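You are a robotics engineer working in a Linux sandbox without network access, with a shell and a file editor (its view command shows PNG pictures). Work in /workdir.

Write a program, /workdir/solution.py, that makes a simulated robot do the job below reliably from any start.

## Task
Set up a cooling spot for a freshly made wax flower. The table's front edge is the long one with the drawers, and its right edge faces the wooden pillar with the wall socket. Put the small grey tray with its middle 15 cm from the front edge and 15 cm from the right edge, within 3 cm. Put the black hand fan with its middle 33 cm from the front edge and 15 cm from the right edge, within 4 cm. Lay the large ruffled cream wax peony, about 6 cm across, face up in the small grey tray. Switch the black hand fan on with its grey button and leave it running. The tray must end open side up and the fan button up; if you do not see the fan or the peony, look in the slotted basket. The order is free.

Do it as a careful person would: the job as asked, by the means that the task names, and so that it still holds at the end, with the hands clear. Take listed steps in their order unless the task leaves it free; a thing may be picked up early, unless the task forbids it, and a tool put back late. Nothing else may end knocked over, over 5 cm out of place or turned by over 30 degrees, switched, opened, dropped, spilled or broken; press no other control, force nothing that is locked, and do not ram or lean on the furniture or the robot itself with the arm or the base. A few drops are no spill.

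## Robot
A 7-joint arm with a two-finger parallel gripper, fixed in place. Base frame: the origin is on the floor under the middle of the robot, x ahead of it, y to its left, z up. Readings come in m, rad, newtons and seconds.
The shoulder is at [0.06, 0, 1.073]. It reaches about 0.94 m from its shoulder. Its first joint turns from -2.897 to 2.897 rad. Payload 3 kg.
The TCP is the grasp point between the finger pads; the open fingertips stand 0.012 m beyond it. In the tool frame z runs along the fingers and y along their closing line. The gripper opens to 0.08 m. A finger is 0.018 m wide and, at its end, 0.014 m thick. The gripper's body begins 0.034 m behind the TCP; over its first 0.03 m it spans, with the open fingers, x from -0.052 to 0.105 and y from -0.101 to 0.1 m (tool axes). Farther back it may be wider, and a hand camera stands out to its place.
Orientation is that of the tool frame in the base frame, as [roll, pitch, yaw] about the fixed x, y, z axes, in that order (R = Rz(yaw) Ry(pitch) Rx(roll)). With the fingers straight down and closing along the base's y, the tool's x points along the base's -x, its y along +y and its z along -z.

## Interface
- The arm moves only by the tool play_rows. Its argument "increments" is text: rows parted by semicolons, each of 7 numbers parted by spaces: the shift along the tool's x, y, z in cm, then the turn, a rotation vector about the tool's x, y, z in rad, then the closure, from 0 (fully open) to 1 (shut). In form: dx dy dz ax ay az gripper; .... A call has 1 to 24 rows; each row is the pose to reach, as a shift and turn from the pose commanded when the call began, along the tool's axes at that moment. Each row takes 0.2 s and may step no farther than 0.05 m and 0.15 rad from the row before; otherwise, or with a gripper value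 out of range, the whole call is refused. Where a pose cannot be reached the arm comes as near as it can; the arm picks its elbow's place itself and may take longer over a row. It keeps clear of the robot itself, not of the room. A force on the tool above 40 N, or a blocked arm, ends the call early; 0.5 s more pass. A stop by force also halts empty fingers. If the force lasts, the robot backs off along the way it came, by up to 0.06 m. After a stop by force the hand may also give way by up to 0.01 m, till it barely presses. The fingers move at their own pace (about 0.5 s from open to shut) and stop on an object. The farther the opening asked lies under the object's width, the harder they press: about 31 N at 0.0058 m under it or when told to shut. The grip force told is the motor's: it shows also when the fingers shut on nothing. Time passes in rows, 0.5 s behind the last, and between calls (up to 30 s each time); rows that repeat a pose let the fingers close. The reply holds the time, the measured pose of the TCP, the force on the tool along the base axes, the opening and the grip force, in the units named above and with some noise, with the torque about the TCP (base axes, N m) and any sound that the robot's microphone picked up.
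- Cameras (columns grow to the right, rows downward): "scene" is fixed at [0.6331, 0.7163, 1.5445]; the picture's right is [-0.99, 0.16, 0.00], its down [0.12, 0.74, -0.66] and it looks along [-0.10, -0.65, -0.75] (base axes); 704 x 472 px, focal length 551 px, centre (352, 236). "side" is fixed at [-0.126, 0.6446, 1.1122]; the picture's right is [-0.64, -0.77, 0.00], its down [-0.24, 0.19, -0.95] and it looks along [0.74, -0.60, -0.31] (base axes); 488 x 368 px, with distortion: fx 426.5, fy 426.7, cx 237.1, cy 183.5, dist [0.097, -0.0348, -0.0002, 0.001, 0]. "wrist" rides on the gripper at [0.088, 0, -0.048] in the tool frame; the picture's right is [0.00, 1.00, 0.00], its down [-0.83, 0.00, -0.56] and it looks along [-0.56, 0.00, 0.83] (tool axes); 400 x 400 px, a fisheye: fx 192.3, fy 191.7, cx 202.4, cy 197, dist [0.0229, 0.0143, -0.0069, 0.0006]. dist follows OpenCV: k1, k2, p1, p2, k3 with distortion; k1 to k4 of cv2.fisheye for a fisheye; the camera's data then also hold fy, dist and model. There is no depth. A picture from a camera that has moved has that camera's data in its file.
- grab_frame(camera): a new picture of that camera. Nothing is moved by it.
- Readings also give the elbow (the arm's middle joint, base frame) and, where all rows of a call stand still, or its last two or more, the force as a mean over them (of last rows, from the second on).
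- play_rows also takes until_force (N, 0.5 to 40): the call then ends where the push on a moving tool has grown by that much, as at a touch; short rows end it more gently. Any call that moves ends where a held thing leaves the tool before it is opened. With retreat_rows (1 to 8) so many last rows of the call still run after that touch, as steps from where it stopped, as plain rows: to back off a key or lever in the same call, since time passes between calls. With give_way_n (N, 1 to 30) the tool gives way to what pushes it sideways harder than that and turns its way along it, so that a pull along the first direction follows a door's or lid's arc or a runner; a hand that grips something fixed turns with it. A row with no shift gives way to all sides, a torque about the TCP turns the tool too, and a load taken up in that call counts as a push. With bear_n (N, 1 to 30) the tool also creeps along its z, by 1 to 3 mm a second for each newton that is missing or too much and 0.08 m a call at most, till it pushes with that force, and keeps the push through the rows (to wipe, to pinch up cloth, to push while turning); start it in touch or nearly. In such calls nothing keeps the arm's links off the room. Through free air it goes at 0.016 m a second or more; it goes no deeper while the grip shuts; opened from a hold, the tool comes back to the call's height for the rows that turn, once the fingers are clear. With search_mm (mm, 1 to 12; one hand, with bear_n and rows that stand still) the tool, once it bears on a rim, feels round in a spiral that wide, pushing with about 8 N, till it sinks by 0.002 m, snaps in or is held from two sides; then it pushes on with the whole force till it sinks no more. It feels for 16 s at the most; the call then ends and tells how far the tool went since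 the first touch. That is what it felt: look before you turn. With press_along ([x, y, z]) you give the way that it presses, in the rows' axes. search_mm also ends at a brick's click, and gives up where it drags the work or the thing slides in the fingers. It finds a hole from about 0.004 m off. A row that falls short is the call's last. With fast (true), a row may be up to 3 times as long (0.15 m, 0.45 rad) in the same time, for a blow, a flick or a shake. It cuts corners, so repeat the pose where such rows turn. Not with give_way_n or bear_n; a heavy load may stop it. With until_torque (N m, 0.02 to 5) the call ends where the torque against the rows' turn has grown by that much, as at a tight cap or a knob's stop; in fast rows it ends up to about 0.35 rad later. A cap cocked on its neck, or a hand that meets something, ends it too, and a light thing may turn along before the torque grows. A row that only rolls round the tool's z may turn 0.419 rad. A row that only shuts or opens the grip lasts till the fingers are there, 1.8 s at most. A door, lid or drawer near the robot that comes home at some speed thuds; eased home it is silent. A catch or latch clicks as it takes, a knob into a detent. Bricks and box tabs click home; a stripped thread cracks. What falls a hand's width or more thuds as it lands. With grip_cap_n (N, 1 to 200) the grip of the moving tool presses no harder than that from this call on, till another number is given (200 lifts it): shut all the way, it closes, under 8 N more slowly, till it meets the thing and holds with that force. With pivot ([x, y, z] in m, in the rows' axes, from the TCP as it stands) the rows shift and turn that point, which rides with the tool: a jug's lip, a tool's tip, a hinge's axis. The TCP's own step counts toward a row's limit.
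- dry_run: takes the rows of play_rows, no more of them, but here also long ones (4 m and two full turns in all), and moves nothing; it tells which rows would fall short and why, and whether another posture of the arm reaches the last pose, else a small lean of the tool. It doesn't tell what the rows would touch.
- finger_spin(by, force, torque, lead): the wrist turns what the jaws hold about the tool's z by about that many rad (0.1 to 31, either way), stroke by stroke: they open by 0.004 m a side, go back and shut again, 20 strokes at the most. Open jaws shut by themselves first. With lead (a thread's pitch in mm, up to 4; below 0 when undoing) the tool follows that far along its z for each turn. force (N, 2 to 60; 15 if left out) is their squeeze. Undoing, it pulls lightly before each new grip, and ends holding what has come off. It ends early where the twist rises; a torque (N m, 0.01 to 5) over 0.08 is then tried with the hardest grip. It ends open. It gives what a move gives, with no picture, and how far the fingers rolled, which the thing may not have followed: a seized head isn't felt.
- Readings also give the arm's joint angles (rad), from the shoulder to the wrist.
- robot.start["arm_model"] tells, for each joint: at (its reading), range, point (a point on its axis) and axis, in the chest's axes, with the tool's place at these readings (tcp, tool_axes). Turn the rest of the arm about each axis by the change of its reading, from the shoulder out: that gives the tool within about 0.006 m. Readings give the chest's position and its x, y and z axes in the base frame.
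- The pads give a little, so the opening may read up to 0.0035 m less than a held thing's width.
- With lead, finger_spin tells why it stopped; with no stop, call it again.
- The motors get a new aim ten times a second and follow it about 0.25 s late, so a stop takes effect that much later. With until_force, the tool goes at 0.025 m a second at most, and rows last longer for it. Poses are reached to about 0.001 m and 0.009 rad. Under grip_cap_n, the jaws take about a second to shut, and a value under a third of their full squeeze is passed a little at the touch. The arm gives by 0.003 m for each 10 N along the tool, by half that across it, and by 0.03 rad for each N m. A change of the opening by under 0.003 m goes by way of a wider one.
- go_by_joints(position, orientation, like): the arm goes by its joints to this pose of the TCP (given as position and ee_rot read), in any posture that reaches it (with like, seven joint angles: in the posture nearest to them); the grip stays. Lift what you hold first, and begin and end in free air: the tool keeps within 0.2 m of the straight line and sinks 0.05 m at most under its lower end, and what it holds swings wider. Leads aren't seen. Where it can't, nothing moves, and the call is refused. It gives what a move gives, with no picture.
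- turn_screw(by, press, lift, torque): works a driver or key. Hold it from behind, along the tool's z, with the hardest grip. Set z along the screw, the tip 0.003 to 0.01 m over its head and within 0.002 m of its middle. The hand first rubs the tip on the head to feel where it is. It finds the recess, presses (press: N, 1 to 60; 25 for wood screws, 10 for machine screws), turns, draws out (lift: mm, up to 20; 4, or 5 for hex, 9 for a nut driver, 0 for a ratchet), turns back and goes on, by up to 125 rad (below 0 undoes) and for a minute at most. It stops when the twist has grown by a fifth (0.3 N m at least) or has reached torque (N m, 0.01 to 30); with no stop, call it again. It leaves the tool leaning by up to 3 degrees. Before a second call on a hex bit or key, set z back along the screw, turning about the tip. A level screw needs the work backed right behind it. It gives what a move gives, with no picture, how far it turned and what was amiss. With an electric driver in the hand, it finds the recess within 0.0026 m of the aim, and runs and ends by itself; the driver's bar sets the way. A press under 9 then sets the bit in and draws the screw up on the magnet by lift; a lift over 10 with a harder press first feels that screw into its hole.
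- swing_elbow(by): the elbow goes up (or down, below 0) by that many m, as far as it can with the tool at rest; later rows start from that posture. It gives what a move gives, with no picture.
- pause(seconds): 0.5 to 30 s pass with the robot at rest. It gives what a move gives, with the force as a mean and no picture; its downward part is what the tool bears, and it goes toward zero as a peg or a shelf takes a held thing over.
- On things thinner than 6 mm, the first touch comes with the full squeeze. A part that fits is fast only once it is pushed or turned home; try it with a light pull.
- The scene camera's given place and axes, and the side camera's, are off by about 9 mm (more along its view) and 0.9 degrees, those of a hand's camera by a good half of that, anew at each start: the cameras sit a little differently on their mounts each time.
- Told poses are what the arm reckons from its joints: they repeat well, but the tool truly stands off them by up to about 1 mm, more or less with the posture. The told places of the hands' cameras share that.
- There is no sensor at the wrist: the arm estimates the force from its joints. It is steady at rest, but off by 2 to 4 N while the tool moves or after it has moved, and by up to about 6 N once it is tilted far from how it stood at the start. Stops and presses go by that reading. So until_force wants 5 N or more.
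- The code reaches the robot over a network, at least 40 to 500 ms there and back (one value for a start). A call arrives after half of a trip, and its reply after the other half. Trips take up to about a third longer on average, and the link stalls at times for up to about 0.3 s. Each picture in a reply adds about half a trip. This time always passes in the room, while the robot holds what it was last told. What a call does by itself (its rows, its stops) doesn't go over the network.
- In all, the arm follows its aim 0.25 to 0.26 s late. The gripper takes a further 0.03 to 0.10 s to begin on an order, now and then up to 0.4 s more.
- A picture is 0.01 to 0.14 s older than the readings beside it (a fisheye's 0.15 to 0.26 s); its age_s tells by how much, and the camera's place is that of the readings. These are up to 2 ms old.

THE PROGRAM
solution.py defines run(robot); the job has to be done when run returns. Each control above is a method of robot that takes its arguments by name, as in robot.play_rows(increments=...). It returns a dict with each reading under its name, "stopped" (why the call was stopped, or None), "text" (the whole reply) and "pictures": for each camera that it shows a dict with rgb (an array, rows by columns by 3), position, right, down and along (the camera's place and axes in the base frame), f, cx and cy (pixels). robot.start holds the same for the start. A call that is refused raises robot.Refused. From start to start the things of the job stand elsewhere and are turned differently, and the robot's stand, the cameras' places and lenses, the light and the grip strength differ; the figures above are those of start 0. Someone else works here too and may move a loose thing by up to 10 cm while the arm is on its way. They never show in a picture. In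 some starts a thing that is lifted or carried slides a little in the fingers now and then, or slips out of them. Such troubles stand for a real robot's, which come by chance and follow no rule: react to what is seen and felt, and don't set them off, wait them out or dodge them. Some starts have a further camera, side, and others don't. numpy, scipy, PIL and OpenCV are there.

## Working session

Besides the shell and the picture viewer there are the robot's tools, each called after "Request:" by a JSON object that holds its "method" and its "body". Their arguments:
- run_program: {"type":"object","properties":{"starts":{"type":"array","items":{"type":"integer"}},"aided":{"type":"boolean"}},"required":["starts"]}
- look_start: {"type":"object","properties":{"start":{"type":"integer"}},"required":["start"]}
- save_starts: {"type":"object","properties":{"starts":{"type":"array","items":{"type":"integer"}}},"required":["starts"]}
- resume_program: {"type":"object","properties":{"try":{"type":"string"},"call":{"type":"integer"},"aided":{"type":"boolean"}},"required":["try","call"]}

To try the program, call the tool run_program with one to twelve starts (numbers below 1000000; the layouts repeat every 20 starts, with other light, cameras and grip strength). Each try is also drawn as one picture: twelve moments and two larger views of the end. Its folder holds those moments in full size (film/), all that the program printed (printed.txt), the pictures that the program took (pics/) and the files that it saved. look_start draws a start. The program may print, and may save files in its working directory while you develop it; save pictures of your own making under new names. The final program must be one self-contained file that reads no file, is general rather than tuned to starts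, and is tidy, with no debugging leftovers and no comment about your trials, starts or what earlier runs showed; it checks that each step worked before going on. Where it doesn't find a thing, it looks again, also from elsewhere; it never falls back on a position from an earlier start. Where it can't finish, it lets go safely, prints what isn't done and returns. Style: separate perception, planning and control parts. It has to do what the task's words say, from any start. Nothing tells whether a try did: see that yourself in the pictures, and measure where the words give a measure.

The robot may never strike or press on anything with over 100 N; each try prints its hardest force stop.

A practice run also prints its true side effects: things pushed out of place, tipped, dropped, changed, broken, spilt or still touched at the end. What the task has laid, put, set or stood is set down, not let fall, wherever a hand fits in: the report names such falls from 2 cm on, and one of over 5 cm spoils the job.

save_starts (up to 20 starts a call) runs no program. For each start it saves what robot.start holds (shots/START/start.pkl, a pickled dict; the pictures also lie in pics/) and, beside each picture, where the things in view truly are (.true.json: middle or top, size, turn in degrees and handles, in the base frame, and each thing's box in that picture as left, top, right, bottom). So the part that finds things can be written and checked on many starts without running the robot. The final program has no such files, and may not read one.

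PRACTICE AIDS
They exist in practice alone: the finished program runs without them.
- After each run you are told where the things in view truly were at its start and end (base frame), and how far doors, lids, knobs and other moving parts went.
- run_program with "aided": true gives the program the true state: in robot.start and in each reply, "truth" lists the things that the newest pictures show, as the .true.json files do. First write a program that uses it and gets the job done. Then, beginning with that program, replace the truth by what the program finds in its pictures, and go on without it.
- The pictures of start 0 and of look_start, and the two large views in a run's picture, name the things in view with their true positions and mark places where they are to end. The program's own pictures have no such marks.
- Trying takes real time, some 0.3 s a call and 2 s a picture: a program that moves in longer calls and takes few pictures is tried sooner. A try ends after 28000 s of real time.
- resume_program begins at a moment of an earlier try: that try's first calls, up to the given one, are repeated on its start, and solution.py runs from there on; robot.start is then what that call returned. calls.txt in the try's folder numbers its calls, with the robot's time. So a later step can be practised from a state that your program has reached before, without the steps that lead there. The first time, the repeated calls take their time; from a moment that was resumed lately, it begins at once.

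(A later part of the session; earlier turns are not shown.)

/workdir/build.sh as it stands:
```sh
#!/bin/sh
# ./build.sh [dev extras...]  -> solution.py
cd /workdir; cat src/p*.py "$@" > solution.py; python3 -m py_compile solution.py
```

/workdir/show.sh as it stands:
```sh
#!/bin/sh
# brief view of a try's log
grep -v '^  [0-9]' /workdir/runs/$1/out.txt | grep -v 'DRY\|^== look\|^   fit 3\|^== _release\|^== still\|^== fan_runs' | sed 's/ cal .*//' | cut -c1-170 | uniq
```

```bash
cd /workdir && ./show.sh 016_start48 | tail -n +90 | head -40; echo ------; ./show.sh 016_start53 | sed -n 10,50p; echo -----;  ./show.sh 016_start54 | sed -n 10,50p
```

```text
   SETDOWN [ 0.428  0.404  0.801 -0.52   0.    -1.297] tilt 76
TRUTH peony [0.702, 0.237, 0.773] -> [0.437, 0.403, 0.774] 10.0 0
LOC peony [ 0.106  0.298 -0.004] yaw 37 tilt 0 err [-1.5  1.5 -3.6] 0
== _pick peony
   fit 1 0.42 moved 0.6
== _set_down
   SETDOWN [0.481 0.257 0.78  1.225 0.    0.   ] tilt 0
TRUTH peony [0.437, 0.403, 0.774] -> [0.482, 0.259, 0.798] 80.0 1
   fit 1 0.50 moved 1.9
TRUTH peony [0.482, 0.259, 0.798] -> [0.482, 0.258, 0.778] 81.0 0
LOC peony [0.149 0.151 0.003] yaw 107 tilt 0 err [-2.2  0.6 -0.8] 0
LOC fan [ 0.33   0.152 -0.   ] yaw 80 tilt 0 err [-0.6  0.8 -0.1] 0
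FLICKER 0.06575807007158091
LOC tray [0.15  0.151 0.   ] yaw 161 tilt 0 err [-0.2  0.7  0. ] 0
LOC fan [ 0.33   0.152 -0.   ] yaw 80 tilt 1 err [-0.7  0.8 -0.4] 0
LOC peony [0.149 0.152 0.003] yaw 107 tilt 0 err [-2.2  1.  -0.7] 0
LOC fan [0.33  0.152 0.   ] yaw 80 tilt 1 err [-0.8  0.9  0. ] 0
FLICKER 0.06372500049122908
   fit 1 0.41 moved 0.6
   fit 1 0.42 moved 1.1
   fit 1 0.39 moved 2.9
PRINT All done.
CPU 104.500322585
------
TRUTH tray [0.561, 0.425, 0.766] -> [0.481, 0.257, 0.766] -110.0 0
LOC tray [0.15  0.151 0.   ] yaw 160 tilt 0 err [0.1 0.9 0. ] 0
LOC fan [0.52  0.184 0.048] yaw 77 tilt 1 err [ 0.2  0.1 -0.1] 0
== _pick fan
   fit 1 0.58 moved 0.7
== _set_down
   SETDOWN [ 0.693  0.296  0.8    2.446  0.    -0.911] tilt 0
DROPPED fan 0.028 [0.5   0.225 0.125]
PRINT place_fan: dev drop
== let_go
LOC fan [0.52  0.183 0.048] yaw 75 tilt 0 err [ 0.4 -0.5 -0.2] 0
== _pick fan
   fit 1 0.56 moved 0.1
== _set_down
   SETDOWN [ 0.693  0.296  0.8    2.621  0.    -0.91 ] tilt 0
DROPPED fan 0.044 [0.48  0.219 0.128]
PRINT place_fan: dev drop
== let_go
TRUTH fan [0.851, 0.292, 0.831] -> [0.841, 0.277, 0.831] -106.0 90
LOC fan [0.487 0.176 0.072] yaw 74 tilt 93 err [-22.6   7.   34.7] 90
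== _pick fan
PRINT place_fan: no clear way to grip the fan
== let_go
LOC fan [0.487 0.176 0.071] yaw 74 tilt 93 err [-22.5   7.   33.9] 90
== _pick fan
PRINT place_fan: no clear way to grip the fan
== let_go
LOC fan [0.487 0.176 0.071] yaw 74 tilt 93 err [-22.6   6.9  34.2] 90
== _pick fan
PRINT place_fan: no clear way to grip the fan
== let_go
LOC fan [0.487 0.176 0.072] yaw 74 tilt 92 err [-22.7   6.6  34.7] 90
== _pick fan
PRINT place_fan: no clear way to grip the fan
== let_go
LOC peony [0.519 0.072 0.051] yaw -0 tilt 0 err [0.9 1.1 0.1] 0
== _pick peony
   fit 1 0.31 moved 2.4
== _set_down
   SETDOWN [0.481 0.258 0.778 1.225 0.    0.314] tilt 0
DROPPED peony 0.095 [0.418 0.104 0.105]
-----
TRUTH tray [0.532, 0.408, 0.766] -> [0.48, 0.258, 0.766] -110.0 0
LOC tray [0.15  0.151 0.   ] yaw 160 tilt 0 err [-0.5  0.7  0. ] 0
LOC fan [0.521 0.185 0.048] yaw 77 tilt 0 err [-0.9  0.2 -0.5] 0
== _pick fan
   fit 1 0.53 moved 0.5
== _set_down
   SETDOWN [ 0.692  0.296  0.8    2.443  0.    -0.904] tilt 0
DROPPED fan 0.035 [0.479 0.22  0.128]
PRINT place_fan: dev drop
== let_go
TRUTH fan [0.851, 0.292, 0.831] -> [0.85, 0.281, 0.838] -104.0 62
LOC fan [0.501 0.181 0.066] yaw 76 tilt 62 err [-19.3   7.4  27.7] 62
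== _pick fan
== _set_down
   SETDOWN [ 0.679  0.302  0.809 -0.349 -0.     0.806] tilt 46
   SETDOWN [ 0.668  0.237  0.809 -0.524 -0.     0.806] tilt 46
DROPPED fan 0.032 [0.493 0.221 0.128]
PRINT place_fan: dev drop
== let_go
TRUTH fan [0.85, 0.281, 0.838] -> [0.834, 0.272, 0.828] -124.0 90
LOC fan [0.484 0.179 0.068] yaw 55 tilt 94 err [-20.3  14.5  37.8] 90
== _pick fan
PRINT place_fan: no clear way to grip the fan
== let_go
LOC fan [0.484 0.179 0.068] yaw 55 tilt 93 err [-20.3  14.5  37.8] 90
== _pick fan
PRINT place_fan: no clear way to grip the fan
== let_go
LOC fan [0.484 0.179 0.067] yaw 55 tilt 93 err [-20.4  14.2  37.4] 90
== _pick fan
PRINT place_fan: no clear way to grip the fan
== let_go
LOC fan [0.484 0.179 0.067] yaw 55 tilt 93 err [-20.3  14.2  37.5] 90
== _pick fan
PRINT place_fan: no clear way to grip the fan
== let_go
LOC peony [0.519 0.073 0.051] yaw 0 tilt 0 err [-1.6  1.5  0. ] 0
== _pick peony
   fit 1 0.33 moved 3.4
== _set_down
   SETDOWN [0.479 0.259 0.777 1.221 0.    0.209] tilt 0
```

```bash
cd /workdir && cat src/p1a_view.py src/p1b_pattern.py src/p1c_find.py
```

```text
# ======================================================================================
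# Perception
# ======================================================================================

class View:
    """A picture and the camera that took it. `hand` lists the parts that hide the room, as points."""

    def __init__(self, picture, hand=()):
        axes = np.transpose([picture["right"], picture["down"], picture["along"]])
        self.told = self.frame = Frame(picture["position"], Rotation.from_matrix(axes).as_matrix())
        self.focal = np.array([picture["f"], picture.get("fy", picture["f"])])
        self.centre = np.array([picture["cx"], picture["cy"]])
        self.fisheye = picture.get("model") == "fisheye"
        bends = list(picture.get("dist", [0.0] * 5))
        self.bends = [1.0] + (bends if self.fisheye else bends[:2] + bends[4:])
        self.rgb = np.ascontiguousarray(picture["rgb"], np.uint8)
        self.valid = self._unhidden(hand)
        self.tones = self._tones()

    def _unhidden(self, hand):
        """1 where the picture shows the room: inside the lens's circle and clear of the hand."""
        valid = np.ones(self.rgb.shape[:2], np.uint8)
        if hand:
            rays = self.rays(np.dstack(np.indices(valid.shape)[::-1]))
            across, _, along = np.moveaxis(rays @ CAMERA_MOUNT.axes.T, -1, 0)
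            valid[(rays[..., 2] < 0.44) | (along < -0.25 * across)] = 0
        for part in hand:
            cv2.fillConvexPoly(valid, self.outline(part), 0)
        return cv2.erode(valid, np.ones((13, 13), np.uint8))

    def _tones(self):
        """Logarithmic maps, free of the colour cast and zero for plain white; NaN where hidden."""
        logs = np.log(cv2.GaussianBlur(self.rgb.astype(np.float32), (0, 0), 0.7) + 8)
        shown = logs[(self.valid > 0) & (self.rgb.max(2) < 250)]
        light = shown.mean(1)
        logs -= np.median(shown[light >= np.percentile(light, 70)], 0)
        detail = abs(logs - cv2.GaussianBlur(logs, (0, 0), 1.5)).mean(2)
        maps = np.dstack([logs, cv2.dilate(detail, np.ones((3, 3), np.uint8))])
        maps[self.valid == 0] = np.nan
        red, green, blue, detail = cv2.split(maps)
        cool_white = np.clip(np.minimum(blue, 0) / 2 + np.minimum(3 * (blue - red), 0.1), -0.45, 0.05)
        return {"light": green, "detail": detail,
                "cool white": cool_white * (self.rgb[..., 2] < 248),
                "not navy": np.maximum(red, blue - 0.4),
                "slate": np.clip(-0.2 * green, 0, 0.2) + np.clip(0.22 - abs(blue - red - 0.22), -0.05, 0.12),
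                "cream": np.clip(green - blue - 3 * np.maximum(red - green - 0.08, 0), 0, 0.25)}

    def project(self, points):
        seen = self.frame.to_local(points)
        aside = np.hypot(seen[..., 0], seen[..., 1]) + 1e-9
        if self.fisheye:
            spread = np.minimum(np.arctan2(aside, seen[..., 2]), 1.6)
        else:
            spread = np.minimum(aside / np.maximum(seen[..., 2], 1e-6), 1.2)
        spread = spread * np.polynomial.polynomial.polyval(spread ** 2, self.bends)
        return seen[..., :2] * (spread / aside)[..., None] * self.focal + self.centre

    def rays(self, pixels):
        """The directions, in the camera's axes, in which these pixels look."""
        offset = (np.asarray(pixels, float) - self.centre) / self.focal
        bent = spread = np.linalg.norm(offset, axis=-1, keepdims=True)
        for _ in range(6):
            spread = bent / np.polynomial.polynomial.polyval(spread ** 2, self.bends)
        angle = spread if self.fisheye else np.arctan(spread)
        return np.concatenate([unit(offset) * np.sin(angle), np.cos(angle)], -1)

    def outline(self, points):
        return cv2.convexHull(self.project(points).round().astype(np.int32))

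    def tone_at(self, tone, points):
        """The tone that shows at these points of the room, NaN where they are out of sight."""
        pixels = self.project(points).reshape(-1, 2).astype(np.float32)
        block = np.pad(pixels, ((0, -len(pixels) % 1024), (0, 0))).reshape(-1, 1024, 2)
        values = cv2.remap(self.tones[tone], block, None, cv2.INTER_LINEAR, borderValue=np.nan)
        return values.ravel()[:len(pixels)].reshape(np.shape(points)[:-1])


class Calibration:
    """Finds how the hand's camera sits off its told place: the rays to matched features must meet."""

    ENOUGH_VIEWS = 24

    def __init__(self):
        self.error = np.zeros(6)
        self.features, self.pairs = [], []

    def learn(self, views):
        if len(self.features) < self.ENOUGH_VIEWS:
            for view in views:
                self._match(view)
            for tolerance in (8, 3, 1):
                self.error = least_squares(self._misses, self.error, loss="cauchy",
                                           f_scale=tolerance, x_scale=0.005).x

    def correct(self, views):
        for view in views:
            view.frame = view.told.moved(self.error)

    def _match(self, view):
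        grey = cv2.cvtColor(view.rgb, cv2.COLOR_RGB2GRAY)
        sift = cv2.SIFT_create(1200, contrastThreshold=0.015, enable_precise_upscale=True)
        keys, looks = sift.detectAndCompute(grey, view.valid)
        if len(keys) < 3:
            return
        rays = view.rays([key.pt for key in keys])
        for other, other_rays, other_looks in self.features:
            if np.linalg.norm(other.origin - view.told.origin) > 0.02:
                matches = [best for best, second in cv2.BFMatcher().knnMatch(looks, other_looks, 2)
                           if best.distance < 0.75 * second.distance]
                self.pairs.append((view.told, rays[[match.queryIdx for match in matches]],
                                   other, other_rays[[match.trainIdx for match in matches]]))
        self.features.append((view.told, rays, looks))

    def _misses(self, error):
        offset = Frame.level(np.zeros(3)).moved(error)
        found = [error / np.repeat([0.004, 0.008], 3)]
        for first, rays_a, second, rays_b in self.pairs:
            first, second = first @ offset, second @ offset
            base = unit(second.origin - first.origin)
            plane_a = np.cross(base, rays_a @ first.axes.T)
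            plane_b = np.cross(base, rays_b @ second.axes.T)
            weight = np.sqrt((plane_a ** 2 + plane_b ** 2).sum(1))
            found.append(np.cross(plane_a, plane_b) @ base / weight / 0.002)
        return np.concatenate(found)


def straight_edge(start, end, rising, count):
    """Rows of a point on an edge and the direction in which the tone rises across it."""
    return np.c_[np.linspace(start, end, count), np.tile(rising, (count, 1))]


def round_edge(middle, radius, sign, count):
    return np.c_[ring_points(middle, radius, count), ring_points(0, sign, count)]


def box_edge(middle, length, width, sign, spacing, corner=0.0):
    sides = []
    for outward, along, out, half in (((1, 0, 0), (0, 1, 0), length / 2, width / 2 - corner),
                                      ((0, 1, 0), (1, 0, 0), width / 2, length / 2 - corner)):
        for side in np.outer((1, -1), outward):
            ends = middle + out * side + np.outer((-half, half), along)
            sides.append(straight_edge(*ends, sign * side, int(2 * half / spacing) + 2))
    return np.vstack(sides)


def prism_ridges(corners, along, spacing=0.01):
    """Rows of a point on a prism's ridge and the normals of the two faces that meet there."""
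    corners, along, rows = np.array(corners), np.array(along), []
    sides = np.roll(corners, -1, 0) - corners
    normals = unit(np.cross(sides, along))
    for corner, side, normal, last_normal in zip(corners, sides, normals, np.roll(normals, 1, 0)):
        for start, ridge, other in ((corner, side, -unit(along)), (corner + along, side, unit(along)),
                                    (corner, along, last_normal)):
            count = round(np.linalg.norm(ridge) / spacing)
            rows += [np.r_[start + (index + 0.5) / count * ridge, normal, other] for index in range(count)]
    return np.array(rows)


class Pattern:
    """The edges that a thing shows in one tone, in its own axes.

    An edge is tested by two probes that lie `width` to either side of it.
    """

    def __init__(self, tone, contrast, *edges):
        self.tone, self.contrast = tone, contrast
        self.points, self.rising = np.hsplit(np.vstack(edges), 2)

    def probes(self, width):
        return np.array([self.points + width * self.rising, self.points - width * self.rising])

    def _agreement(self, high, low):
        rise = high - low
        return rise / (abs(rise) + self.contrast)

    def agreements(self, views, frames, width):
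        probes = self.probes(width)
        points = np.stack([frame.to_base(probes) for frame in frames], 1)
        return np.hstack([self._agreement(*view.tone_at(self.tone, points)) for view in views])

    def match(self, views, frame, width):
        """How well the edges agree with the views, from -1 to 1. Up to half of them may be hidden."""
        found = self.agreements(views, [frame], width)
        return np.nansum(found) / max(np.isfinite(found).sum(), found.size / 2)

    def search(self, views, plane, size, step, yaws, count):
        """The best level frames on a plane, from its origin to `size` along its x and y."""
        probes = self.probes(1.3 * step)
        border = int(np.linalg.norm(probes[..., :2], axis=-1).max() / step) + 2
        rows, columns = (np.array(size) / step).astype(int)
        grid = np.moveaxis(np.mgrid[-border:rows + border, -border:columns + border, :1], 0, -1)[:, :, 0]
        heights, layer_of = np.unique(probes[..., 2].round(3), return_inverse=True)
        totals = np.zeros((len(yaws), rows, columns), np.float32)
        for view in views:
            layers = [view.tone_at(self.tone, plane.to_base(grid * step + z * UP)) for z in heights]
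            windows = np.lib.stride_tricks.sliding_window_view(np.array(layers), (rows, columns), (1, 2))
            for total, yaw in zip(totals, yaws):
                cells = (Frame.level(np.zeros(3), yaw).to_base(probes) / step + border).round().astype(int)
                for high, low in zip(*np.dstack([layer_of, cells[..., :2]])):
                    total += cv2.patchNaNs(self._agreement(windows[tuple(high)], windows[tuple(low)]), 0)
        peaks = np.argwhere(totals == ndimage.maximum_filter(totals, 7))
        peaks = peaks[np.argsort(-totals[tuple(peaks.T)])[:count]]
        return [plane @ Frame.level([row * step, column * step, 0], yaws[turn])
                for turn, row, column in peaks]

    def refine(self, views, frame, spread, widths):
        """The frame nearby that agrees best, sought within `spread` for each of its six freedoms."""
        random, free = np.random.default_rng(0), np.flatnonzero(spread)
        scatter = np.diag(np.square(spread)[free])
        for width in np.r_[np.geomspace(*widths, 8), [widths[1]] * 6]:
            steps = np.zeros((25 * len(free), 6))
            steps[:, free] = random.multivariate_normal(np.zeros(len(free)), scatter, len(steps))
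            scores = np.nansum(self.agreements(views, [frame.moved(step) for step in steps], width), 1)
            best = steps[np.argsort(-scores)[:len(steps) // 6]]
            scatter = 0.35 * scatter + 0.65 * best[:, free].T @ best[:, free] / len(best)
            frame = frame.moved(best.mean(0))
        return frame


class Outline(Pattern):
    """A thing's outline, whichever way it lies: its ridges between a face that shows and a hidden one."""

    def __init__(self, tone, contrast, *ridges):
        self.tone, self.contrast = tone, contrast
        self.ridges, *self.faces = np.hsplit(np.vstack(ridges), 3)
        self.directions = unit(np.cross(*self.faces))

    def _probes_from(self, eye, width):
        rays = unit(self.ridges - eye)
        first, second, end_on = (rays * [*self.faces, self.directions]).sum(-1, keepdims=True)
        outward = unit(self.faces[0] * abs(second) + self.faces[1] * abs(first))
        outward *= width * (first * second < 0) * np.sqrt(1 - end_on ** 2)
        return self.ridges - outward, self.ridges + outward

    def agreements(self, views, frames, width):
        found = []
        for view in views:
            points = [frame.to_base(self._probes_from(frame.to_local(view.frame.origin), width))
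                      for frame in frames]
            found.append(self._agreement(*view.tone_at(self.tone, np.stack(points, 1))))
        return np.hstack(found)


TABLE_EDGES = Pattern("cool white", 0.3, straight_edge((0, 0.02, 0), (0, 0.9, 0), (1, 0, 0), 30),
                      straight_edge((0.02, 0, 0), (0.42, 0, 0), (0, 1, 0), 30))
PAST_THE_CORNER = [Pattern("cool white", 0.3, straight_edge((0, -0.2, 0), (0, -0.03, 0), (1, 0, 0), 12)),
                   Pattern("cool white", 0.3, straight_edge((-0.2, 0, 0), (-0.03, 0, 0), (0, 1, 0), 12))]


def table_quality(views, frames):
    """High where both edges show, end at the corner and have a white top between them."""
    edges, whites, overruns = [], [], []
    for view, frame in zip(views, frames):
        edges.append(np.min([TABLE_EDGES.agreements([view], [frame], width)[0] for width in (0.005, 0.03)], 0))
        top = view.tone_at("cool white", frame.to_base(box_points((0.02, 0.02, 0), (0.4, 0.4, 0), 0.02)))
        whites.append(np.clip(2 + top / 0.15, 0, 1))
        overruns.append([edge.match([view], frame, 0.008) for edge in PAST_THE_CORNER])
    weaker = min(np.nansum(edge) / max(np.isfinite(edge).sum(), 10) for edge in np.hsplit(np.array(edges), 2))
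    global DBG; DBG=np.round([weaker,*np.mean(overruns, 0),np.nan_to_num(np.fmin.reduce(whites)).mean()],2).tolist()
    return (weaker - max(0.0, *np.mean(overruns, 0))) * np.nan_to_num(np.fmin.reduce(whites)).mean()


def find_table(views):
    """The table's frame to a few centimetres, or None. The cameras' places may be a little off."""
    floor_plan, found = Frame.level([-0.6, -1.0, TABLE_HEIGHT]), []
    for guess in TABLE_EDGES.search(views, floor_plan, (1.7, 2.0), 0.015, np.radians(range(0, 360, 2)), 12):
        frames = [TABLE_EDGES.refine([view], guess, (0.015, 0.015, 0, 0, 0, 0.03), (0.015, 0.005))
                  for view in views]
        middle = guess.moved(np.median([guess.step_to(frame) for frame in frames], 0))
        found.append((table_quality(views, frames), middle))
    quality, table = max(found, key=score)
    return table if quality > 0.15 else None


def refine_table(views, table):
    return TABLE_EDGES.refine(views, table, (0.012, 0.012, 0, 0, 0, 0.02), (0.015, 0.002))


class Finder:
    """Finds one thing on the table by its pattern.

    The search goes by `step` through the given yaws and heights; the fit then frees what has a
    `spread`, ends with probes of the given `width` and has to reach the `least` match.
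    """

    def __init__(self, pattern, step, yaws, heights, spread, width, least):
        self.pattern, self.step, self.yaws, self.heights = pattern, step, np.radians(yaws), heights
        self.spread, self.width, self.least = np.array(spread), width, least

    def _fit(self, views, frame, spread):
        frame = self.pattern.refine(views, frame, spread, (1.3 * self.step, self.width))
        return self.pattern.match(views, frame, 1.5 * self.width), frame

    def best(self, views, table):
        """The match and the frame of what looks most like the thing."""
        guesses = []
        for view, height in itertools.product(views, self.heights):
            plane = table @ Frame.level(height * UP)
            guesses += [(self.pattern.match([view], frame, 1.3 * self.step), view, frame)
                        for frame in self.pattern.search([view], plane, WORK_AREA, self.step, self.yaws, 2)]
        guesses.sort(key=score, reverse=True)
        fits = [self._fit(views, self._fit([view], frame, self.spread)[1], self.spread)
                for _, view, frame in guesses[:6]]
        return max(fits, key=score)

    def find(self, views, table, expected):
        """The quality (over 1 if good enough) and frame of the best fit, tried first where expected."""
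        match, frame = self._fit(views, expected, self.spread)
        if match < 1.25 * self.least:
            match, frame = max((match, frame), self.best(views, table), key=score)
        return match / self.least, frame

    def confirms(self, view, frame):
        """Whether the thing still shows at this place."""
        match, now = self._fit([view], frame, self.spread * [1, 1, 0, 0, 0, 1])
        return match > 0.7 * self.least and level_distance(now.origin, frame.origin) < 0.006


class PeonyFinder(Finder):
    """The peony's outline is the same either way up, but its back is a smooth disc."""

    BACK = Pattern("light", 0.15, round_edge(0, PEONY_BASE_RADIUS, -1, 40))
    BACK_UP = Frame((PEONY_HEIGHT / 2 + PEONY_WIDEST_AT) * UP, FINGERS_DOWN)

    @staticmethod
    def _as_if_face_up(frame):
        if frame.tilt < np.pi / 2:
            return frame
        return Frame.level(frame.to_base(PEONY_WIDEST_AT * UP) - PEONY_HEIGHT / 2 * UP)

    def find(self, views, table, expected):
        quality, frame = super().find(views, table, self._as_if_face_up(expected))
        back = frame @ self.BACK_UP
        middle = back.to_base(np.vstack([ring_points(0, radius) for radius in (0.003, 0.006, 0.009)]))
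        if np.median([np.std(view.tone_at("light", middle)) for view in views]) < 0.04:
            frame = self.BACK.refine(views, back, (0.002, 0.002, 0.003, 0.2, 0.2, 0), (0.003, 0.0008))
        return quality, frame

    def confirms(self, view, frame):
        return super().confirms(view, self._as_if_face_up(frame))


class FanFinder(Finder):
    """Goes by the fan's front where that shows, and otherwise by its outline."""

    HEAD = Finder(
        Pattern("slate", 0.1, round_edge(0, 0.032, -1, 24)), step=0.005, yaws=[0],
        heights=[0.025, 0.05, 0.075, 0.1], spread=(0.003, 0.003, 0.008, 0, 0, 0), width=0.007, least=0)
    OUTLINE = Outline(
        "slate", 0.1, prism_ridges(ring_points((HEAD_X, 0, 0.001), 0.0267, 16), (0, 0, 0.044)),
        prism_ridges([(-0.077, 0.0145, 0.0015), (-0.077, 0.0145, 0.019),
                      (-0.077, -0.0145, 0.019), (-0.077, -0.0145, 0.0015)], (0.1, 0, 0)))
    LEAST_OUTLINE = 0.115

    def _outline_fits(self, views, table):
        """Find the head, then try the fan turned every way about it."""
        head, fits = self.HEAD.best(views, table)[1].origin, []
        for roll in angles(0, 330, 30):
            turns = list(itertools.product([roll], angles(-60, 60, 12), angles(0, 354, 6)))
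            frames = [Frame(head - axes @ HEAD_MIDDLE, axes)
                      for axes in Rotation.from_euler("xyz", turns).as_matrix()]
            guess = frames[np.nansum(self.OUTLINE.agreements(views, frames, 0.005), 1).argmax()]
            frame = self.OUTLINE.refine(views, guess, (0.005, 0.005, 0.005, 0.15, 0.1, 0.1), (0.006, 0.002))
            fits.append((self.OUTLINE.match(views, frame, 0.003) / self.LEAST_OUTLINE, frame))
        return fits

    def find(self, views, table, expected):
        front = super().find(views, table, expected)
        if score(front) > 1.2:
            return front
        outlines = self._outline_fits(views, table)
        refits = [self._fit(views, frame, self.spread) for _, frame in outlines if frame.tilt < 1]
        front = max([front] + [(match / self.least, frame) for match, frame in refits], key=score)
        outline = max(outlines, key=score)
        return front if score(front) > min(1, score(outline)) else outline

    def confirms(self, view, frame):
        if frame.tilt > 0.5:
            return self.OUTLINE.match([view], frame, 0.005) > 0.4 * self.LEAST_OUTLINE
        return super().confirms(view, frame)


FINDERS = {
    "basket": Finder(
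        Pattern("light", 0.3, box_edge(0.071 * UP, 0.239, 0.127, 1, 0.012, BASKET_CORNER)),
        step=0.003, yaws=range(0, 180, 3), heights=[0], spread=(0.003, 0.003, 0, 0, 0, 0.03),
        width=0.001, least=0.45),
    "tray": Finder(
        Pattern("light", 0.15, box_edge(TRAY_SIZE[2] * UP, 0.091, 0.06, 1, 0.008, 0.005),
                box_edge(TRAY_FLOOR * UP, 0.08, 0.049, -1, 0.016, 0.005)),
        step=0.003, yaws=range(0, 180, 6), heights=[0], spread=(0.003, 0.003, 0, 0, 0, 0.05),
        width=0.001, least=0.42),
    "fan": FanFinder(
        Pattern("not navy", 0.5, box_edge(PANEL_MIDDLE, *PANEL_SIZE, -1, 0.005, 0.002),
                round_edge(HEAD_TOP, HUB_RADIUS, -1, 17), round_edge(HEAD_TOP, GRILLE_RADIUS, 1, 31)),
        step=0.0028, yaws=range(0, 360, 5), heights=[0, 0.025, 0.05, 0.07],
        spread=(0.003, 0.003, 0.008, 0.15, 0.12, 0.05), width=0.001, least=0.4),
    "peony": PeonyFinder(
        Pattern("cream", 0.3, round_edge(PEONY_HEIGHT / 2 * UP, 0.0215, -1, 32)),
        step=0.005, yaws=[0], heights=[0, 0.025, 0.05, 0.07], spread=(0.003, 0.003, 0.008, 0, 0, 0),
        width=0.004, least=0.27),
}


def find_clutter(views, table, things):
    """For each of the table's cells 1 where some other thing's edge shows, 0 if not, NaN if unseen."""
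    cells = table.to_base(CELLS)
    detail = np.min([view.tone_at("detail", cells) for view in views], 0)
    marked = detail > 0.025
    for name, frame in things.items():
        shadows = np.ones_like(marked)
        for view in views:
            mask = cv2.fillConvexPoly(np.zeros_like(view.valid), view.outline(frame.to_base(SHAPES[name])), 1)
            shadows &= cv2.remap(mask, view.project(cells).astype(np.float32), None, cv2.INTER_NEAREST) > 0
        marked &= ~ndimage.binary_dilation(shadows, iterations=3)
    patches, _ = ndimage.label(marked, np.ones((3, 3)))
    marked &= np.bincount(patches.ravel())[patches] > 25
    return np.where(np.isnan(detail), np.nan, marked)


def rotor_flicker(views, fan):
    """How much more the fan's grille changes between still pictures than its hub, per the hub's shade."""
    def shade_and_change(inner, outer):
        points = fan.to_base(np.vstack([ring_points(HEAD_TOP, radius, 200)
                                        for radius in np.linspace(inner, outer, 12)]))
        shades = np.exp([view.tone_at("light", points) for view in views])
        shaken = [np.exp(views[0].tone_at("light", points + shake)) for shake in ring_points(0, 0.0004, 4)]
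        harmless = np.c_[np.ones(len(points)), shades.mean(0), shaken[0] - shaken[2], shaken[1] - shaken[3]]
        left = shades.T - harmless @ np.linalg.lstsq(harmless, shades.T, rcond=None)[0]
        return shades.mean(), np.percentile(left.std(1), 90)

    shade, noise = shade_and_change(0.003, HUB_RADIUS - 0.002)
    return (shade_and_change(HUB_RADIUS + 0.002, GRILLE_RADIUS - 0.001)[1] - noise) / shade
```

```bash
cd /workdir && sed -i '/global DBG/d' src/p1c_find.py && ./build.sh && wc -l solution.py && grep -n "DBG\|truth" solution.py; awk 'length>110' solution.py | wc -l
```

```text
1339 solution.py
4
```

Request:
{"method": "run_program", "body": {"starts": [1000,1001,1002,1009,1011,1012]}}

```text
start 1000: the program ran to its end; ended at 716 s after 486 calls; force stops 0; side effects: none; picture: runs/017_start1000/film.png
truly, at the start (base frame, m): small weighing tray middle [0.515, 0.376, 0.766], turned -109.0 degrees; white desk top top [0.49, 0.25, 0.76], turned -90.0 degrees; black hand fan middle [0.801, 0.242, 0.831], turned -103.0 degrees; large wax peony middle [0.799, 0.129, 0.826], turned -70.0 degrees; small weighing tray top [0.515, 0.376, 0.763], turned -109.0 degrees; small five-petal silicone mould middle [0.76, 0.142, 0.798], turned -90.0 degrees; stick box middle [0.76, 0.173, 0.775], turned -90.0 degrees; wick tab box middle [0.812, 0.129, 0.788], turned -90.0 degrees; slotted basket middle [0.781, 0.212, 0.795], turned -90.0 degrees; blue hand fan middle [0.761, 0.246, 0.792], turned -87.0 degrees
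truly, at the end (base frame, m): small weighing tray middle [0.432, 0.208, 0.766], turned -110.0 degrees; white desk top top [0.49, 0.25, 0.76], turned -90.0 degrees; black hand fan middle [0.611, 0.207, 0.783], turned -110.0 degrees; large wax peony middle [0.432, 0.208, 0.778], turned -12.0 degrees; small weighing tray top [0.432, 0.208, 0.763], turned -110.0 degrees; black hand fan rotor middle [0.628, 0.254, 0.796], turned to 1998897.0 degrees (shut 0.0, open 360.0); small five-petal silicone mould middle [0.76, 0.142, 0.798], turned -90.0 degrees; blue hand fan button middle [0.762, 0.237, 0.808], slid to -0.0 (shut 0.0, open 0.002); stick box middle [0.76, 0.173, 0.775], turned -90.0 degrees; blue hand fan middle [0.761, 0.246, 0.792], turned -87.0 degrees; blue hand fan rotor middle [0.759, 0.285, 0.803], turned to -0.0 degrees (shut 0.0, open 360.0); slotted basket middle [0.781, 0.212, 0.795], turned -90.0 degrees; wick tab box middle [0.811, 0.134, 0.788], turned -91.0 degrees; seven-petal silicone mould middle [0.634, 0.398, 0.771], turned -75.0 degrees; wick box middle [0.812, 0.242, 0.786], turned -90.0 degrees; scale power button middle [0.556, 0.455, 0.784], slid to -0.0 (shut 0.0, open 0.002)
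truly, parts that move: tare button slides from 0 (shut) to 2 (open) mm: -0 at the start, -0 to -0 on the way, -0 at the end; scale power button slides from 0 (shut) to 2 (open) mm: -0 at the start, -0 to -0 on the way, -0 at the end; blue hand fan rotor turns from 0 (shut) to 360 (open) degrees: 0 at the start, 0 to 0 on the way, -0 at the end; black hand fan rotor turns from 0 (shut) to 360 (open) degrees: 0 at the start, 0 to 1.9989e+06 on the way, 1.9989e+06 at the end; drawer lock turns from 0 (shut) to 90 (open) degrees: -0 at the start, -0 to -0 on the way, -0 at the end; blue hand fan button slides from 0 (shut) to 2 (open) mm: -0 at the start, -0 to -0 on the way, -0 at the end; black hand fan button slides from 0 (shut) to 2 (open) mm: -0 at the start, -0 to 1.1 on the way, -0 at the end; lockable drawer slides from 0 (shut) to 330 (open) mm: 0 at the start, 0 to 0 on the way, 0 at the end
start_fan: no clear way to press the button
start_fan: no clear way to press the button
start_fan: no clear way to press the button
start_fan: no clear way to press the button
start_fan: no clear way to press the button
start_fan: no clear way to press the button
All done.

start 1001: the program ran to its end; ended at 407 s after 293 calls; force stops 0; side effects: none; picture: runs/017_start1001/film.png
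truly, at the start (base frame, m): small weighing tray middle [0.044, 0.69, 0.766], turned -64.0 degrees; white desk top top [0.099, 0.594, 0.76], turned -45.0 degrees; black hand fan middle [0.324, 0.808, 0.831], turned -58.0 degrees; large wax peony middle [0.403, 0.727, 0.826], turned -25.0 degrees; small weighing tray top [0.044, 0.69, 0.763], turned -64.0 degrees; black hand fan button middle [0.321, 0.813, 0.829], slid to -0.0 (shut 0.0, open 0.002); small five-petal silicone mould middle [0.366, 0.708, 0.798], turned -45.0 degrees; stick box middle [0.344, 0.73, 0.775], turned -45.0 degrees; wick tab box middle [0.412, 0.736, 0.788], turned -45.0 degrees
truly, at the end (base frame, m): small weighing tray middle [0.087, 0.522, 0.766], turned -65.0 degrees; white desk top top [0.099, 0.594, 0.76], turned -45.0 degrees; black hand fan middle [0.215, 0.649, 0.783], turned -75.0 degrees; large wax peony middle [0.088, 0.521, 0.778], turned 42.0 degrees; small weighing tray top [0.087, 0.522, 0.763], turned -65.0 degrees; black hand fan button middle [0.214, 0.655, 0.781], slid to -0.0 (shut 0.0, open 0.002); black hand fan rotor middle [0.202, 0.698, 0.796], turned to 1719128.5 degrees (shut 0.0, open 360.0); small five-petal silicone mould middle [0.366, 0.708, 0.798], turned -45.0 degrees; blue hand fan button middle [0.3, 0.777, 0.808], slid to -0.0 (shut 0.0, open 0.002); stick box middle [0.344, 0.73, 0.775], turned -45.0 degrees; blue hand fan middle [0.294, 0.783, 0.792], turned -42.0 degrees; blue hand fan rotor middle [0.264, 0.809, 0.803], turned to -0.0 degrees (shut 0.0, open 360.0); slotted basket middle [0.332, 0.773, 0.795], turned -45.0 degrees; wick tab box middle [0.408, 0.741, 0.788], turned -45.0 degrees; seven-petal silicone mould middle [0.096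, 0.8, 0.771], turned -30.0 degrees; wick box middle [0.332, 0.817, 0.786], turned -45.0 degrees
truly, parts that move: black hand fan button slides from 0 (shut) to 2 (open) mm: -0 at the start, -0 to 1.1 on the way, -0 at the end; tare button slides from 0 (shut) to 2 (open) mm: -0 at the start, -0 to -0 on the way, -0 at the end; scale power button slides from 0 (shut) to 2 (open) mm: -0 at the start, -0 to -0 on the way, -0 at the end; blue hand fan button slides from 0 (shut) to 2 (open) mm: -0 at the start, -0 to -0 on the way, -0 at the end; blue hand fan rotor turns from 0 (shut) to 360 (open) degrees: 0 at the start, 0 to 0 on the way, -0 at the end; drawer lock turns from 0 (shut) to 90 (open) degrees: -0 at the start, -0 to -0 on the way, -0 at the end; black hand fan rotor turns from 0 (shut) to 360 (open) degrees: 0 at the start, 0 to 1.71913e+06 on the way, 1.71913e+06 at the end; lockable drawer slides from 0 (shut) to 330 (open) mm: 0 at the start, 0 to 0 on the way, 0 at the end
place_tray: stopped in row 14: the held thing left the tool; the commanded pose is now the measured one
place_tray: the tray is no longer seen where it was
All done.

start 1002: the program ran to its end; ended at 747 s after 479 calls; force stops 0; side effects: none; picture: runs/017_start1002/film.png
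truly, at the start (base frame, m): small weighing tray middle [0.491, 0.48, 0.766], turned -109.0 degrees; white desk top top [0.49, 0.35, 0.76], turned -90.0 degrees; black hand fan middle [0.801, 0.342, 0.831], turned -103.0 degrees; large wax peony middle [0.799, 0.229, 0.826], turned -70.0 degrees; small weighing tray top [0.491, 0.48, 0.763], turned -109.0 degrees; black hand fan button middle [0.802, 0.347, 0.829], slid to -0.0 (shut 0.0, open 0.002); tare button middle [0.45, 0.554, 0.783], slid to -0.0 (shut 0.0, open 0.002)
truly, at the end (base frame, m): small weighing tray middle [0.43, 0.306, 0.766], turned -110.0 degrees; white desk top top [0.49, 0.35, 0.76], turned -90.0 degrees; black hand fan middle [0.61, 0.307, 0.783], turned -111.0 degrees; large wax peony middle [0.428, 0.306, 0.778], turned -138.0 degrees; small weighing tray top [0.43, 0.306, 0.763], turned -110.0 degrees; black hand fan button middle [0.612, 0.313, 0.781], slid to -0.0 (shut 0.0, open 0.002); black hand fan rotor middle [0.628, 0.355, 0.796], turned to 3907631.0 degrees (shut 0.0, open 360.0); small five-petal silicone mould middle [0.768, 0.262, 0.798], turned -92.0 degrees; blue hand fan button middle [0.768, 0.351, 0.808], slid to -0.0 (shut 0.0, open 0.002); stick box middle [0.769, 0.276, 0.775], turned -89.0 degrees; blue hand fan middle [0.767, 0.359, 0.792], turned -83.0 degrees; slotted basket middle [0.785, 0.315, 0.795], turned -89.0 degrees; seven-petal silicone mould middle [0.634, 0.498, 0.771], turned -75.0 degrees; wick tab box middle [0.819, 0.236, 0.788], turned -89.0 degrees; wick box middle [0.817, 0.344, 0.786], turned -89.0 degrees; scale power button middle [0.556, 0.555, 0.784], slid to -0.0 (shut 0.0, open 0.002)
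truly, parts that move: black hand fan button slides from 0 (shut) to 2 (open) mm: -0 at the start, -0 to 1 on the way, -0 at the end; tare button slides from 0 (shut) to 2 (open) mm: -0 at the start, -0 to -0 on the way, -0 at the end; scale power button slides from 0 (shut) to 2 (open) mm: -0 at the start, -0 to -0 on the way, -0 at the end; blue hand fan button slides from 0 (shut) to 2 (open) mm: -0 at the start, -0 to -0 on the way, -0 at the end; blue hand fan rotor turns from 0 (shut) to 360 (open) degrees: 0 at the start, 0 to 0 on the way, -0 at the end; black hand fan rotor turns from 0 (shut) to 360 (open) degrees: 0 at the start, 0 to 3.90763e+06 on the way, 3.90763e+06 at the end; lockable drawer slides from 0 (shut) to 330 (open) mm: 0 at the start, 0 to 0 on the way, 0 at the end
place_tray: the fingers missed the tray
place_tray: stopped in row 13: the held thing left the tool; the commanded pose is now the measured one
place_peony: stopped in row 9: the held thing left the tool; the commanded pose is now the measured one
place_peony: the fingers missed the peony
place_peony: the fingers missed the peony
place_peony: the fingers missed the peony
place_peony: the fingers missed the peony
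place_peony: the fingers missed the peony
All done.

start 1009: the program ran to its end; ended at 743 s after 486 calls; force stops 0; side effects: none; picture: runs/017_start1009/film.png
truly, at the start (base frame, m): small weighing tray middle [0.498, 0.375, 0.766], turned -109.0 degrees; white desk top top [0.49, 0.25, 0.76], turned -90.0 degrees; black hand fan middle [0.801, 0.242, 0.831], turned -103.0 degrees; large wax peony middle [0.799, 0.129, 0.826], turned -70.0 degrees; small weighing tray top [0.498, 0.375, 0.763], turned -109.0 degrees; black hand fan button middle [0.802, 0.247, 0.829], slid to -0.0 (shut 0.0, open 0.002); tare button middle [0.45, 0.454, 0.783], slid to -0.0 (shut 0.0, open 0.002); digital scale middle [0.5, 0.552, 0.78], turned 0.0 degrees; scale power button middle [0.556, 0.455, 0.784], slid to -0.0 (shut 0.0, open 0.002); seven-petal silicone mould middle [0.634, 0.398, 0.771], turned -75.0 degrees; lockable drawer middle [0.444, 0.433, 0.64], slid to 0.0 (shut 0.0, open 0.33)
truly, at the end (base frame, m): small weighing tray middle [0.433, 0.208, 0.766], turned -109.0 degrees; white desk top top [0.49, 0.25, 0.76], turned -90.0 degrees; black hand fan middle [0.613, 0.208, 0.783], turned -80.0 degrees; large wax peony middle [0.433, 0.208, 0.778], turned -11.0 degrees; small weighing tray top [0.433, 0.208, 0.763], turned -109.0 degrees; black hand fan button middle [0.612, 0.214, 0.781], slid to -0.0 (shut 0.0, open 0.002); black hand fan rotor middle [0.604, 0.258, 0.796], turned to 2111438.9 degrees (shut 0.0, open 360.0); small five-petal silicone mould middle [0.76, 0.142, 0.798], turned -90.0 degrees; blue hand fan button middle [0.762, 0.237, 0.808], slid to -0.0 (shut 0.0, open 0.002); stick box middle [0.76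, 0.173, 0.775], turned -90.0 degrees; blue hand fan middle [0.761, 0.246, 0.792], turned -87.0 degrees; blue hand fan rotor middle [0.759, 0.285, 0.803], turned to 0.0 degrees (shut 0.0, open 360.0); slotted basket middle [0.781, 0.212, 0.795], turned -90.0 degrees; wick tab box middle [0.812, 0.129, 0.788], turned -90.0 degrees; seven-petal silicone mould middle [0.634, 0.398, 0.771], turned -75.0 degrees; wick box middle [0.812, 0.239, 0.786], turned -90.0 degrees
truly, parts that move: black hand fan button slides from 0 (shut) to 2 (open) mm: -0 at the start, -0 to 1 on the way, -0 at the end; tare button slides from 0 (shut) to 2 (open) mm: -0 at the start, -0 to -0 on the way, -0 at the end; scale power button slides from 0 (shut) to 2 (open) mm: -0 at the start, -0 to -0 on the way, -0 at the end; lockable drawer slides from 0 (shut) to 330 (open) mm: 0 at the start, 0 to 0 on the way, 0 at the end; blue hand fan button slides from 0 (shut) to 2 (open) mm: -0 at the start, -0 to -0 on the way, -0 at the end; blue hand fan rotor turns from 0 (shut) to 360 (open) degrees: 0 at the start, 0 to 0 on the way, 0 at the end; black hand fan rotor turns from 0 (shut) to 360 (open) degrees: 0 at the start, 0 to 2.11144e+06 on the way, 2.11144e+06 at the end
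start_fan: the fan is no longer seen where it was
start_fan: no clear way to press the button
start_fan: no clear way to press the button
start_fan: no clear way to press the button
start_fan: no clear way to press the button
start_fan: no clear way to press the button
All done.

start 1011: the program ran to its end; ended at 415 s after 246 calls; force stops 0; side effects: none; picture: runs/017_start1011/film.png
truly, at the start (base frame, m): small weighing tray middle [0.488, 0.384, 0.766], turned -109.0 degrees; white desk top top [0.49, 0.3, 0.76], turned -90.0 degrees; black hand fan middle [0.801, 0.292, 0.831], turned -103.0 degrees; large wax peony middle [0.799, 0.179, 0.826], turned -70.0 degrees; small weighing tray top [0.488, 0.384, 0.763], turned -109.0 degrees; black hand fan button middle [0.802, 0.297, 0.829], slid to -0.0 (shut 0.0, open 0.002); tare button middle [0.45, 0.504, 0.783], slid to -0.0 (shut 0.0, open 0.002); scale power button middle [0.556, 0.505, 0.784], slid to -0.0 (shut 0.0, open 0.002); drawer lock middle [0.296, 0.48, 0.712], turned to -0.0 degrees (shut 0.0, open 90.0); digital scale middle [0.5, 0.602, 0.78], turned 0.0 degrees; seven-petal silicone mould middle [0.634, 0.448, 0.771], turned -75.0 degrees; lockable drawer middle [0.444, 0.483, 0.64], slid to 0.0 (shut 0.0, open 0.33); blue hand fan rotor middle [0.759, 0.335, 0.803], turned to 0.0 degrees (shut 0.0, open 360.0)
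truly, at the end (base frame, m): small weighing tray middle [0.432, 0.259, 0.766], turned -109.0 degrees; white desk top top [0.49, 0.3, 0.76], turned -90.0 degrees; black hand fan middle [0.612, 0.259, 0.783], turned -99.0 degrees; large wax peony middle [0.433, 0.258, 0.778], turned 3.0 degrees; small weighing tray top [0.432, 0.259, 0.763], turned -109.0 degrees; black hand fan button middle [0.613, 0.265, 0.781], slid to -0.0 (shut 0.0, open 0.002); black hand fan rotor middle [0.621, 0.309, 0.796], turned to 2215768.9 degrees (shut 0.0, open 360.0); small five-petal silicone mould middle [0.76, 0.192, 0.798], turned -90.0 degrees; blue hand fan button middle [0.762, 0.287, 0.808], slid to -0.0 (shut 0.0, open 0.002); stick box middle [0.76, 0.223, 0.775], turned -90.0 degrees; blue hand fan middle [0.761, 0.296, 0.792], turned -87.0 degrees; blue hand fan rotor middle [0.759, 0.335, 0.803], turned to 0.0 degrees (shut 0.0, open 360.0); slotted basket middle [0.781, 0.262, 0.795], turned -90.0 degrees; wick tab box middle [0.812, 0.179, 0.788], turned -90.0 degrees; seven-petal silicone mould middle [0.634, 0.448, 0.771], turned -75.0 degrees; wick box middle [0.812, 0.289, 0.786], turned -90.0 degrees
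truly, parts that move: black hand fan button slides from 0 (shut) to 2 (open) mm: -0 at the start, -0 to 1 on the way, -0 at the end; tare button slides from 0 (shut) to 2 (open) mm: -0 at the start, -0 to -0 on the way, -0 at the end; scale power button slides from 0 (shut) to 2 (open) mm: -0 at the start, -0 to -0 on the way, -0 at the end; drawer lock turns from 0 (shut) to 90 (open) degrees: -0 at the start, -0 to -0 on the way, -0 at the end; lockable drawer slides from 0 (shut) to 330 (open) mm: 0 at the start, 0 to 0 on the way, 0 at the end; blue hand fan rotor turns from 0 (shut) to 360 (open) degrees: 0 at the start, 0 to 0 on the way, 0 at the end; blue hand fan button slides from 0 (shut) to 2 (open) mm: -0 at the start, -0 to -0 on the way, -0 at the end; black hand fan rotor turns from 0 (shut) to 360 (open) degrees: 0 at the start, 0 to 2.21577e+06 on the way, 2.21577e+06 at the end
All done.

start 1012: the program ran to its end; ended at 485 s after 276 calls; force stops 0; side effects: none; picture: runs/017_start1012/film.png
truly, at the start (base frame, m): small weighing tray middle [0.506, 0.339, 0.766], turned -109.0 degrees; white desk top top [0.49, 0.25, 0.76], turned -90.0 degrees; black hand fan middle [0.801, 0.242, 0.831], turned -103.0 degrees; large wax peony middle [0.799, 0.129, 0.826], turned -70.0 degrees; small weighing tray top [0.506, 0.339, 0.763], turned -109.0 degrees; black hand fan button middle [0.802, 0.247, 0.829], slid to -0.0 (shut 0.0, open 0.002); tare button middle [0.45, 0.454, 0.783], slid to -0.0 (shut 0.0, open 0.002); scale power button middle [0.556, 0.455, 0.784], slid to -0.0 (shut 0.0, open 0.002); seven-petal silicone mould middle [0.634, 0.398, 0.771], turned -75.0 degrees; drawer lock middle [0.296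, 0.43, 0.712], turned to -0.0 degrees (shut 0.0, open 90.0)
truly, at the end (base frame, m): small weighing tray middle [0.432, 0.209, 0.766], turned -110.0 degrees; white desk top top [0.49, 0.25, 0.76], turned -90.0 degrees; black hand fan middle [0.614, 0.207, 0.783], turned -109.0 degrees; large wax peony middle [0.433, 0.207, 0.778], turned -3.0 degrees; small weighing tray top [0.432, 0.209, 0.763], turned -110.0 degrees; black hand fan button middle [0.616, 0.213, 0.781], slid to -0.0 (shut 0.0, open 0.002); black hand fan rotor middle [0.631, 0.255, 0.796], turned to 2368251.1 degrees (shut 0.0, open 360.0); small five-petal silicone mould middle [0.76, 0.142, 0.798], turned -90.0 degrees; blue hand fan button middle [0.762, 0.237, 0.808], slid to -0.0 (shut 0.0, open 0.002); stick box middle [0.76, 0.173, 0.775], turned -90.0 degrees; blue hand fan middle [0.761, 0.246, 0.792], turned -87.0 degrees; blue hand fan rotor middle [0.759, 0.285, 0.803], turned to 0.0 degrees (shut 0.0, open 360.0); slotted basket middle [0.781, 0.212, 0.795], turned -90.0 degrees; wick tab box middle [0.812, 0.135, 0.788], turned -91.0 degrees; seven-petal silicone mould middle [0.634, 0.398, 0.771], turned -75.0 degrees; wick box middle [0.812, 0.243, 0.786], turned -90.0 degrees
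truly, parts that move: black hand fan button slides from 0 (shut) to 2 (open) mm: -0 at the start, -0 to 1.2 on the way, -0 at the end; tare button slides from 0 (shut) to 2 (open) mm: -0 at the start, -0 to -0 on the way, -0 at the end; scale power button slides from 0 (shut) to 2 (open) mm: -0 at the start, -0 to -0 on the way, -0 at the end; drawer lock turns from 0 (shut) to 90 (open) degrees: -0 at the start, -0 to -0 on the way, -0 at the end; blue hand fan button slides from 0 (shut) to 2 (open) mm: -0 at the start, -0 to -0 on the way, -0 at the end; blue hand fan rotor turns from 0 (shut) to 360 (open) degrees: 0 at the start, 0 to 0 on the way, 0 at the end; black hand fan rotor turns from 0 (shut) to 360 (open) degrees: 0 at the start, 0 to 2.36825e+06 on the way, 2.36825e+06 at the end; lockable drawer slides from 0 (shut) to 330 (open) mm: 0 at the start, 0 to 0 on the way, 0 at the end
place_tray: the tray is no longer seen where it was
All done.
```

```bash
cd /workdir && cp solution.py solution_v1_ok.py && ./build.sh dev/wrap.py && grep -n "dry_run" runs/017_start1000/calls.txt | tail -22 | cut -c1-200 | head -8; ls runs/017_start1000
```

```text
366:366 567.1 s dry_run
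369:369 571.6 s dry_run
372:372 575.1 s dry_run
375:375 578.6 s dry_run
393:393 597.2 s dry_run
401:401 613.5 s dry_run
404:404 617.4 s dry_run
407:407 620.8 s dry_run
calls.txt
film
film.png
pics
printed.txt
solution.py
```

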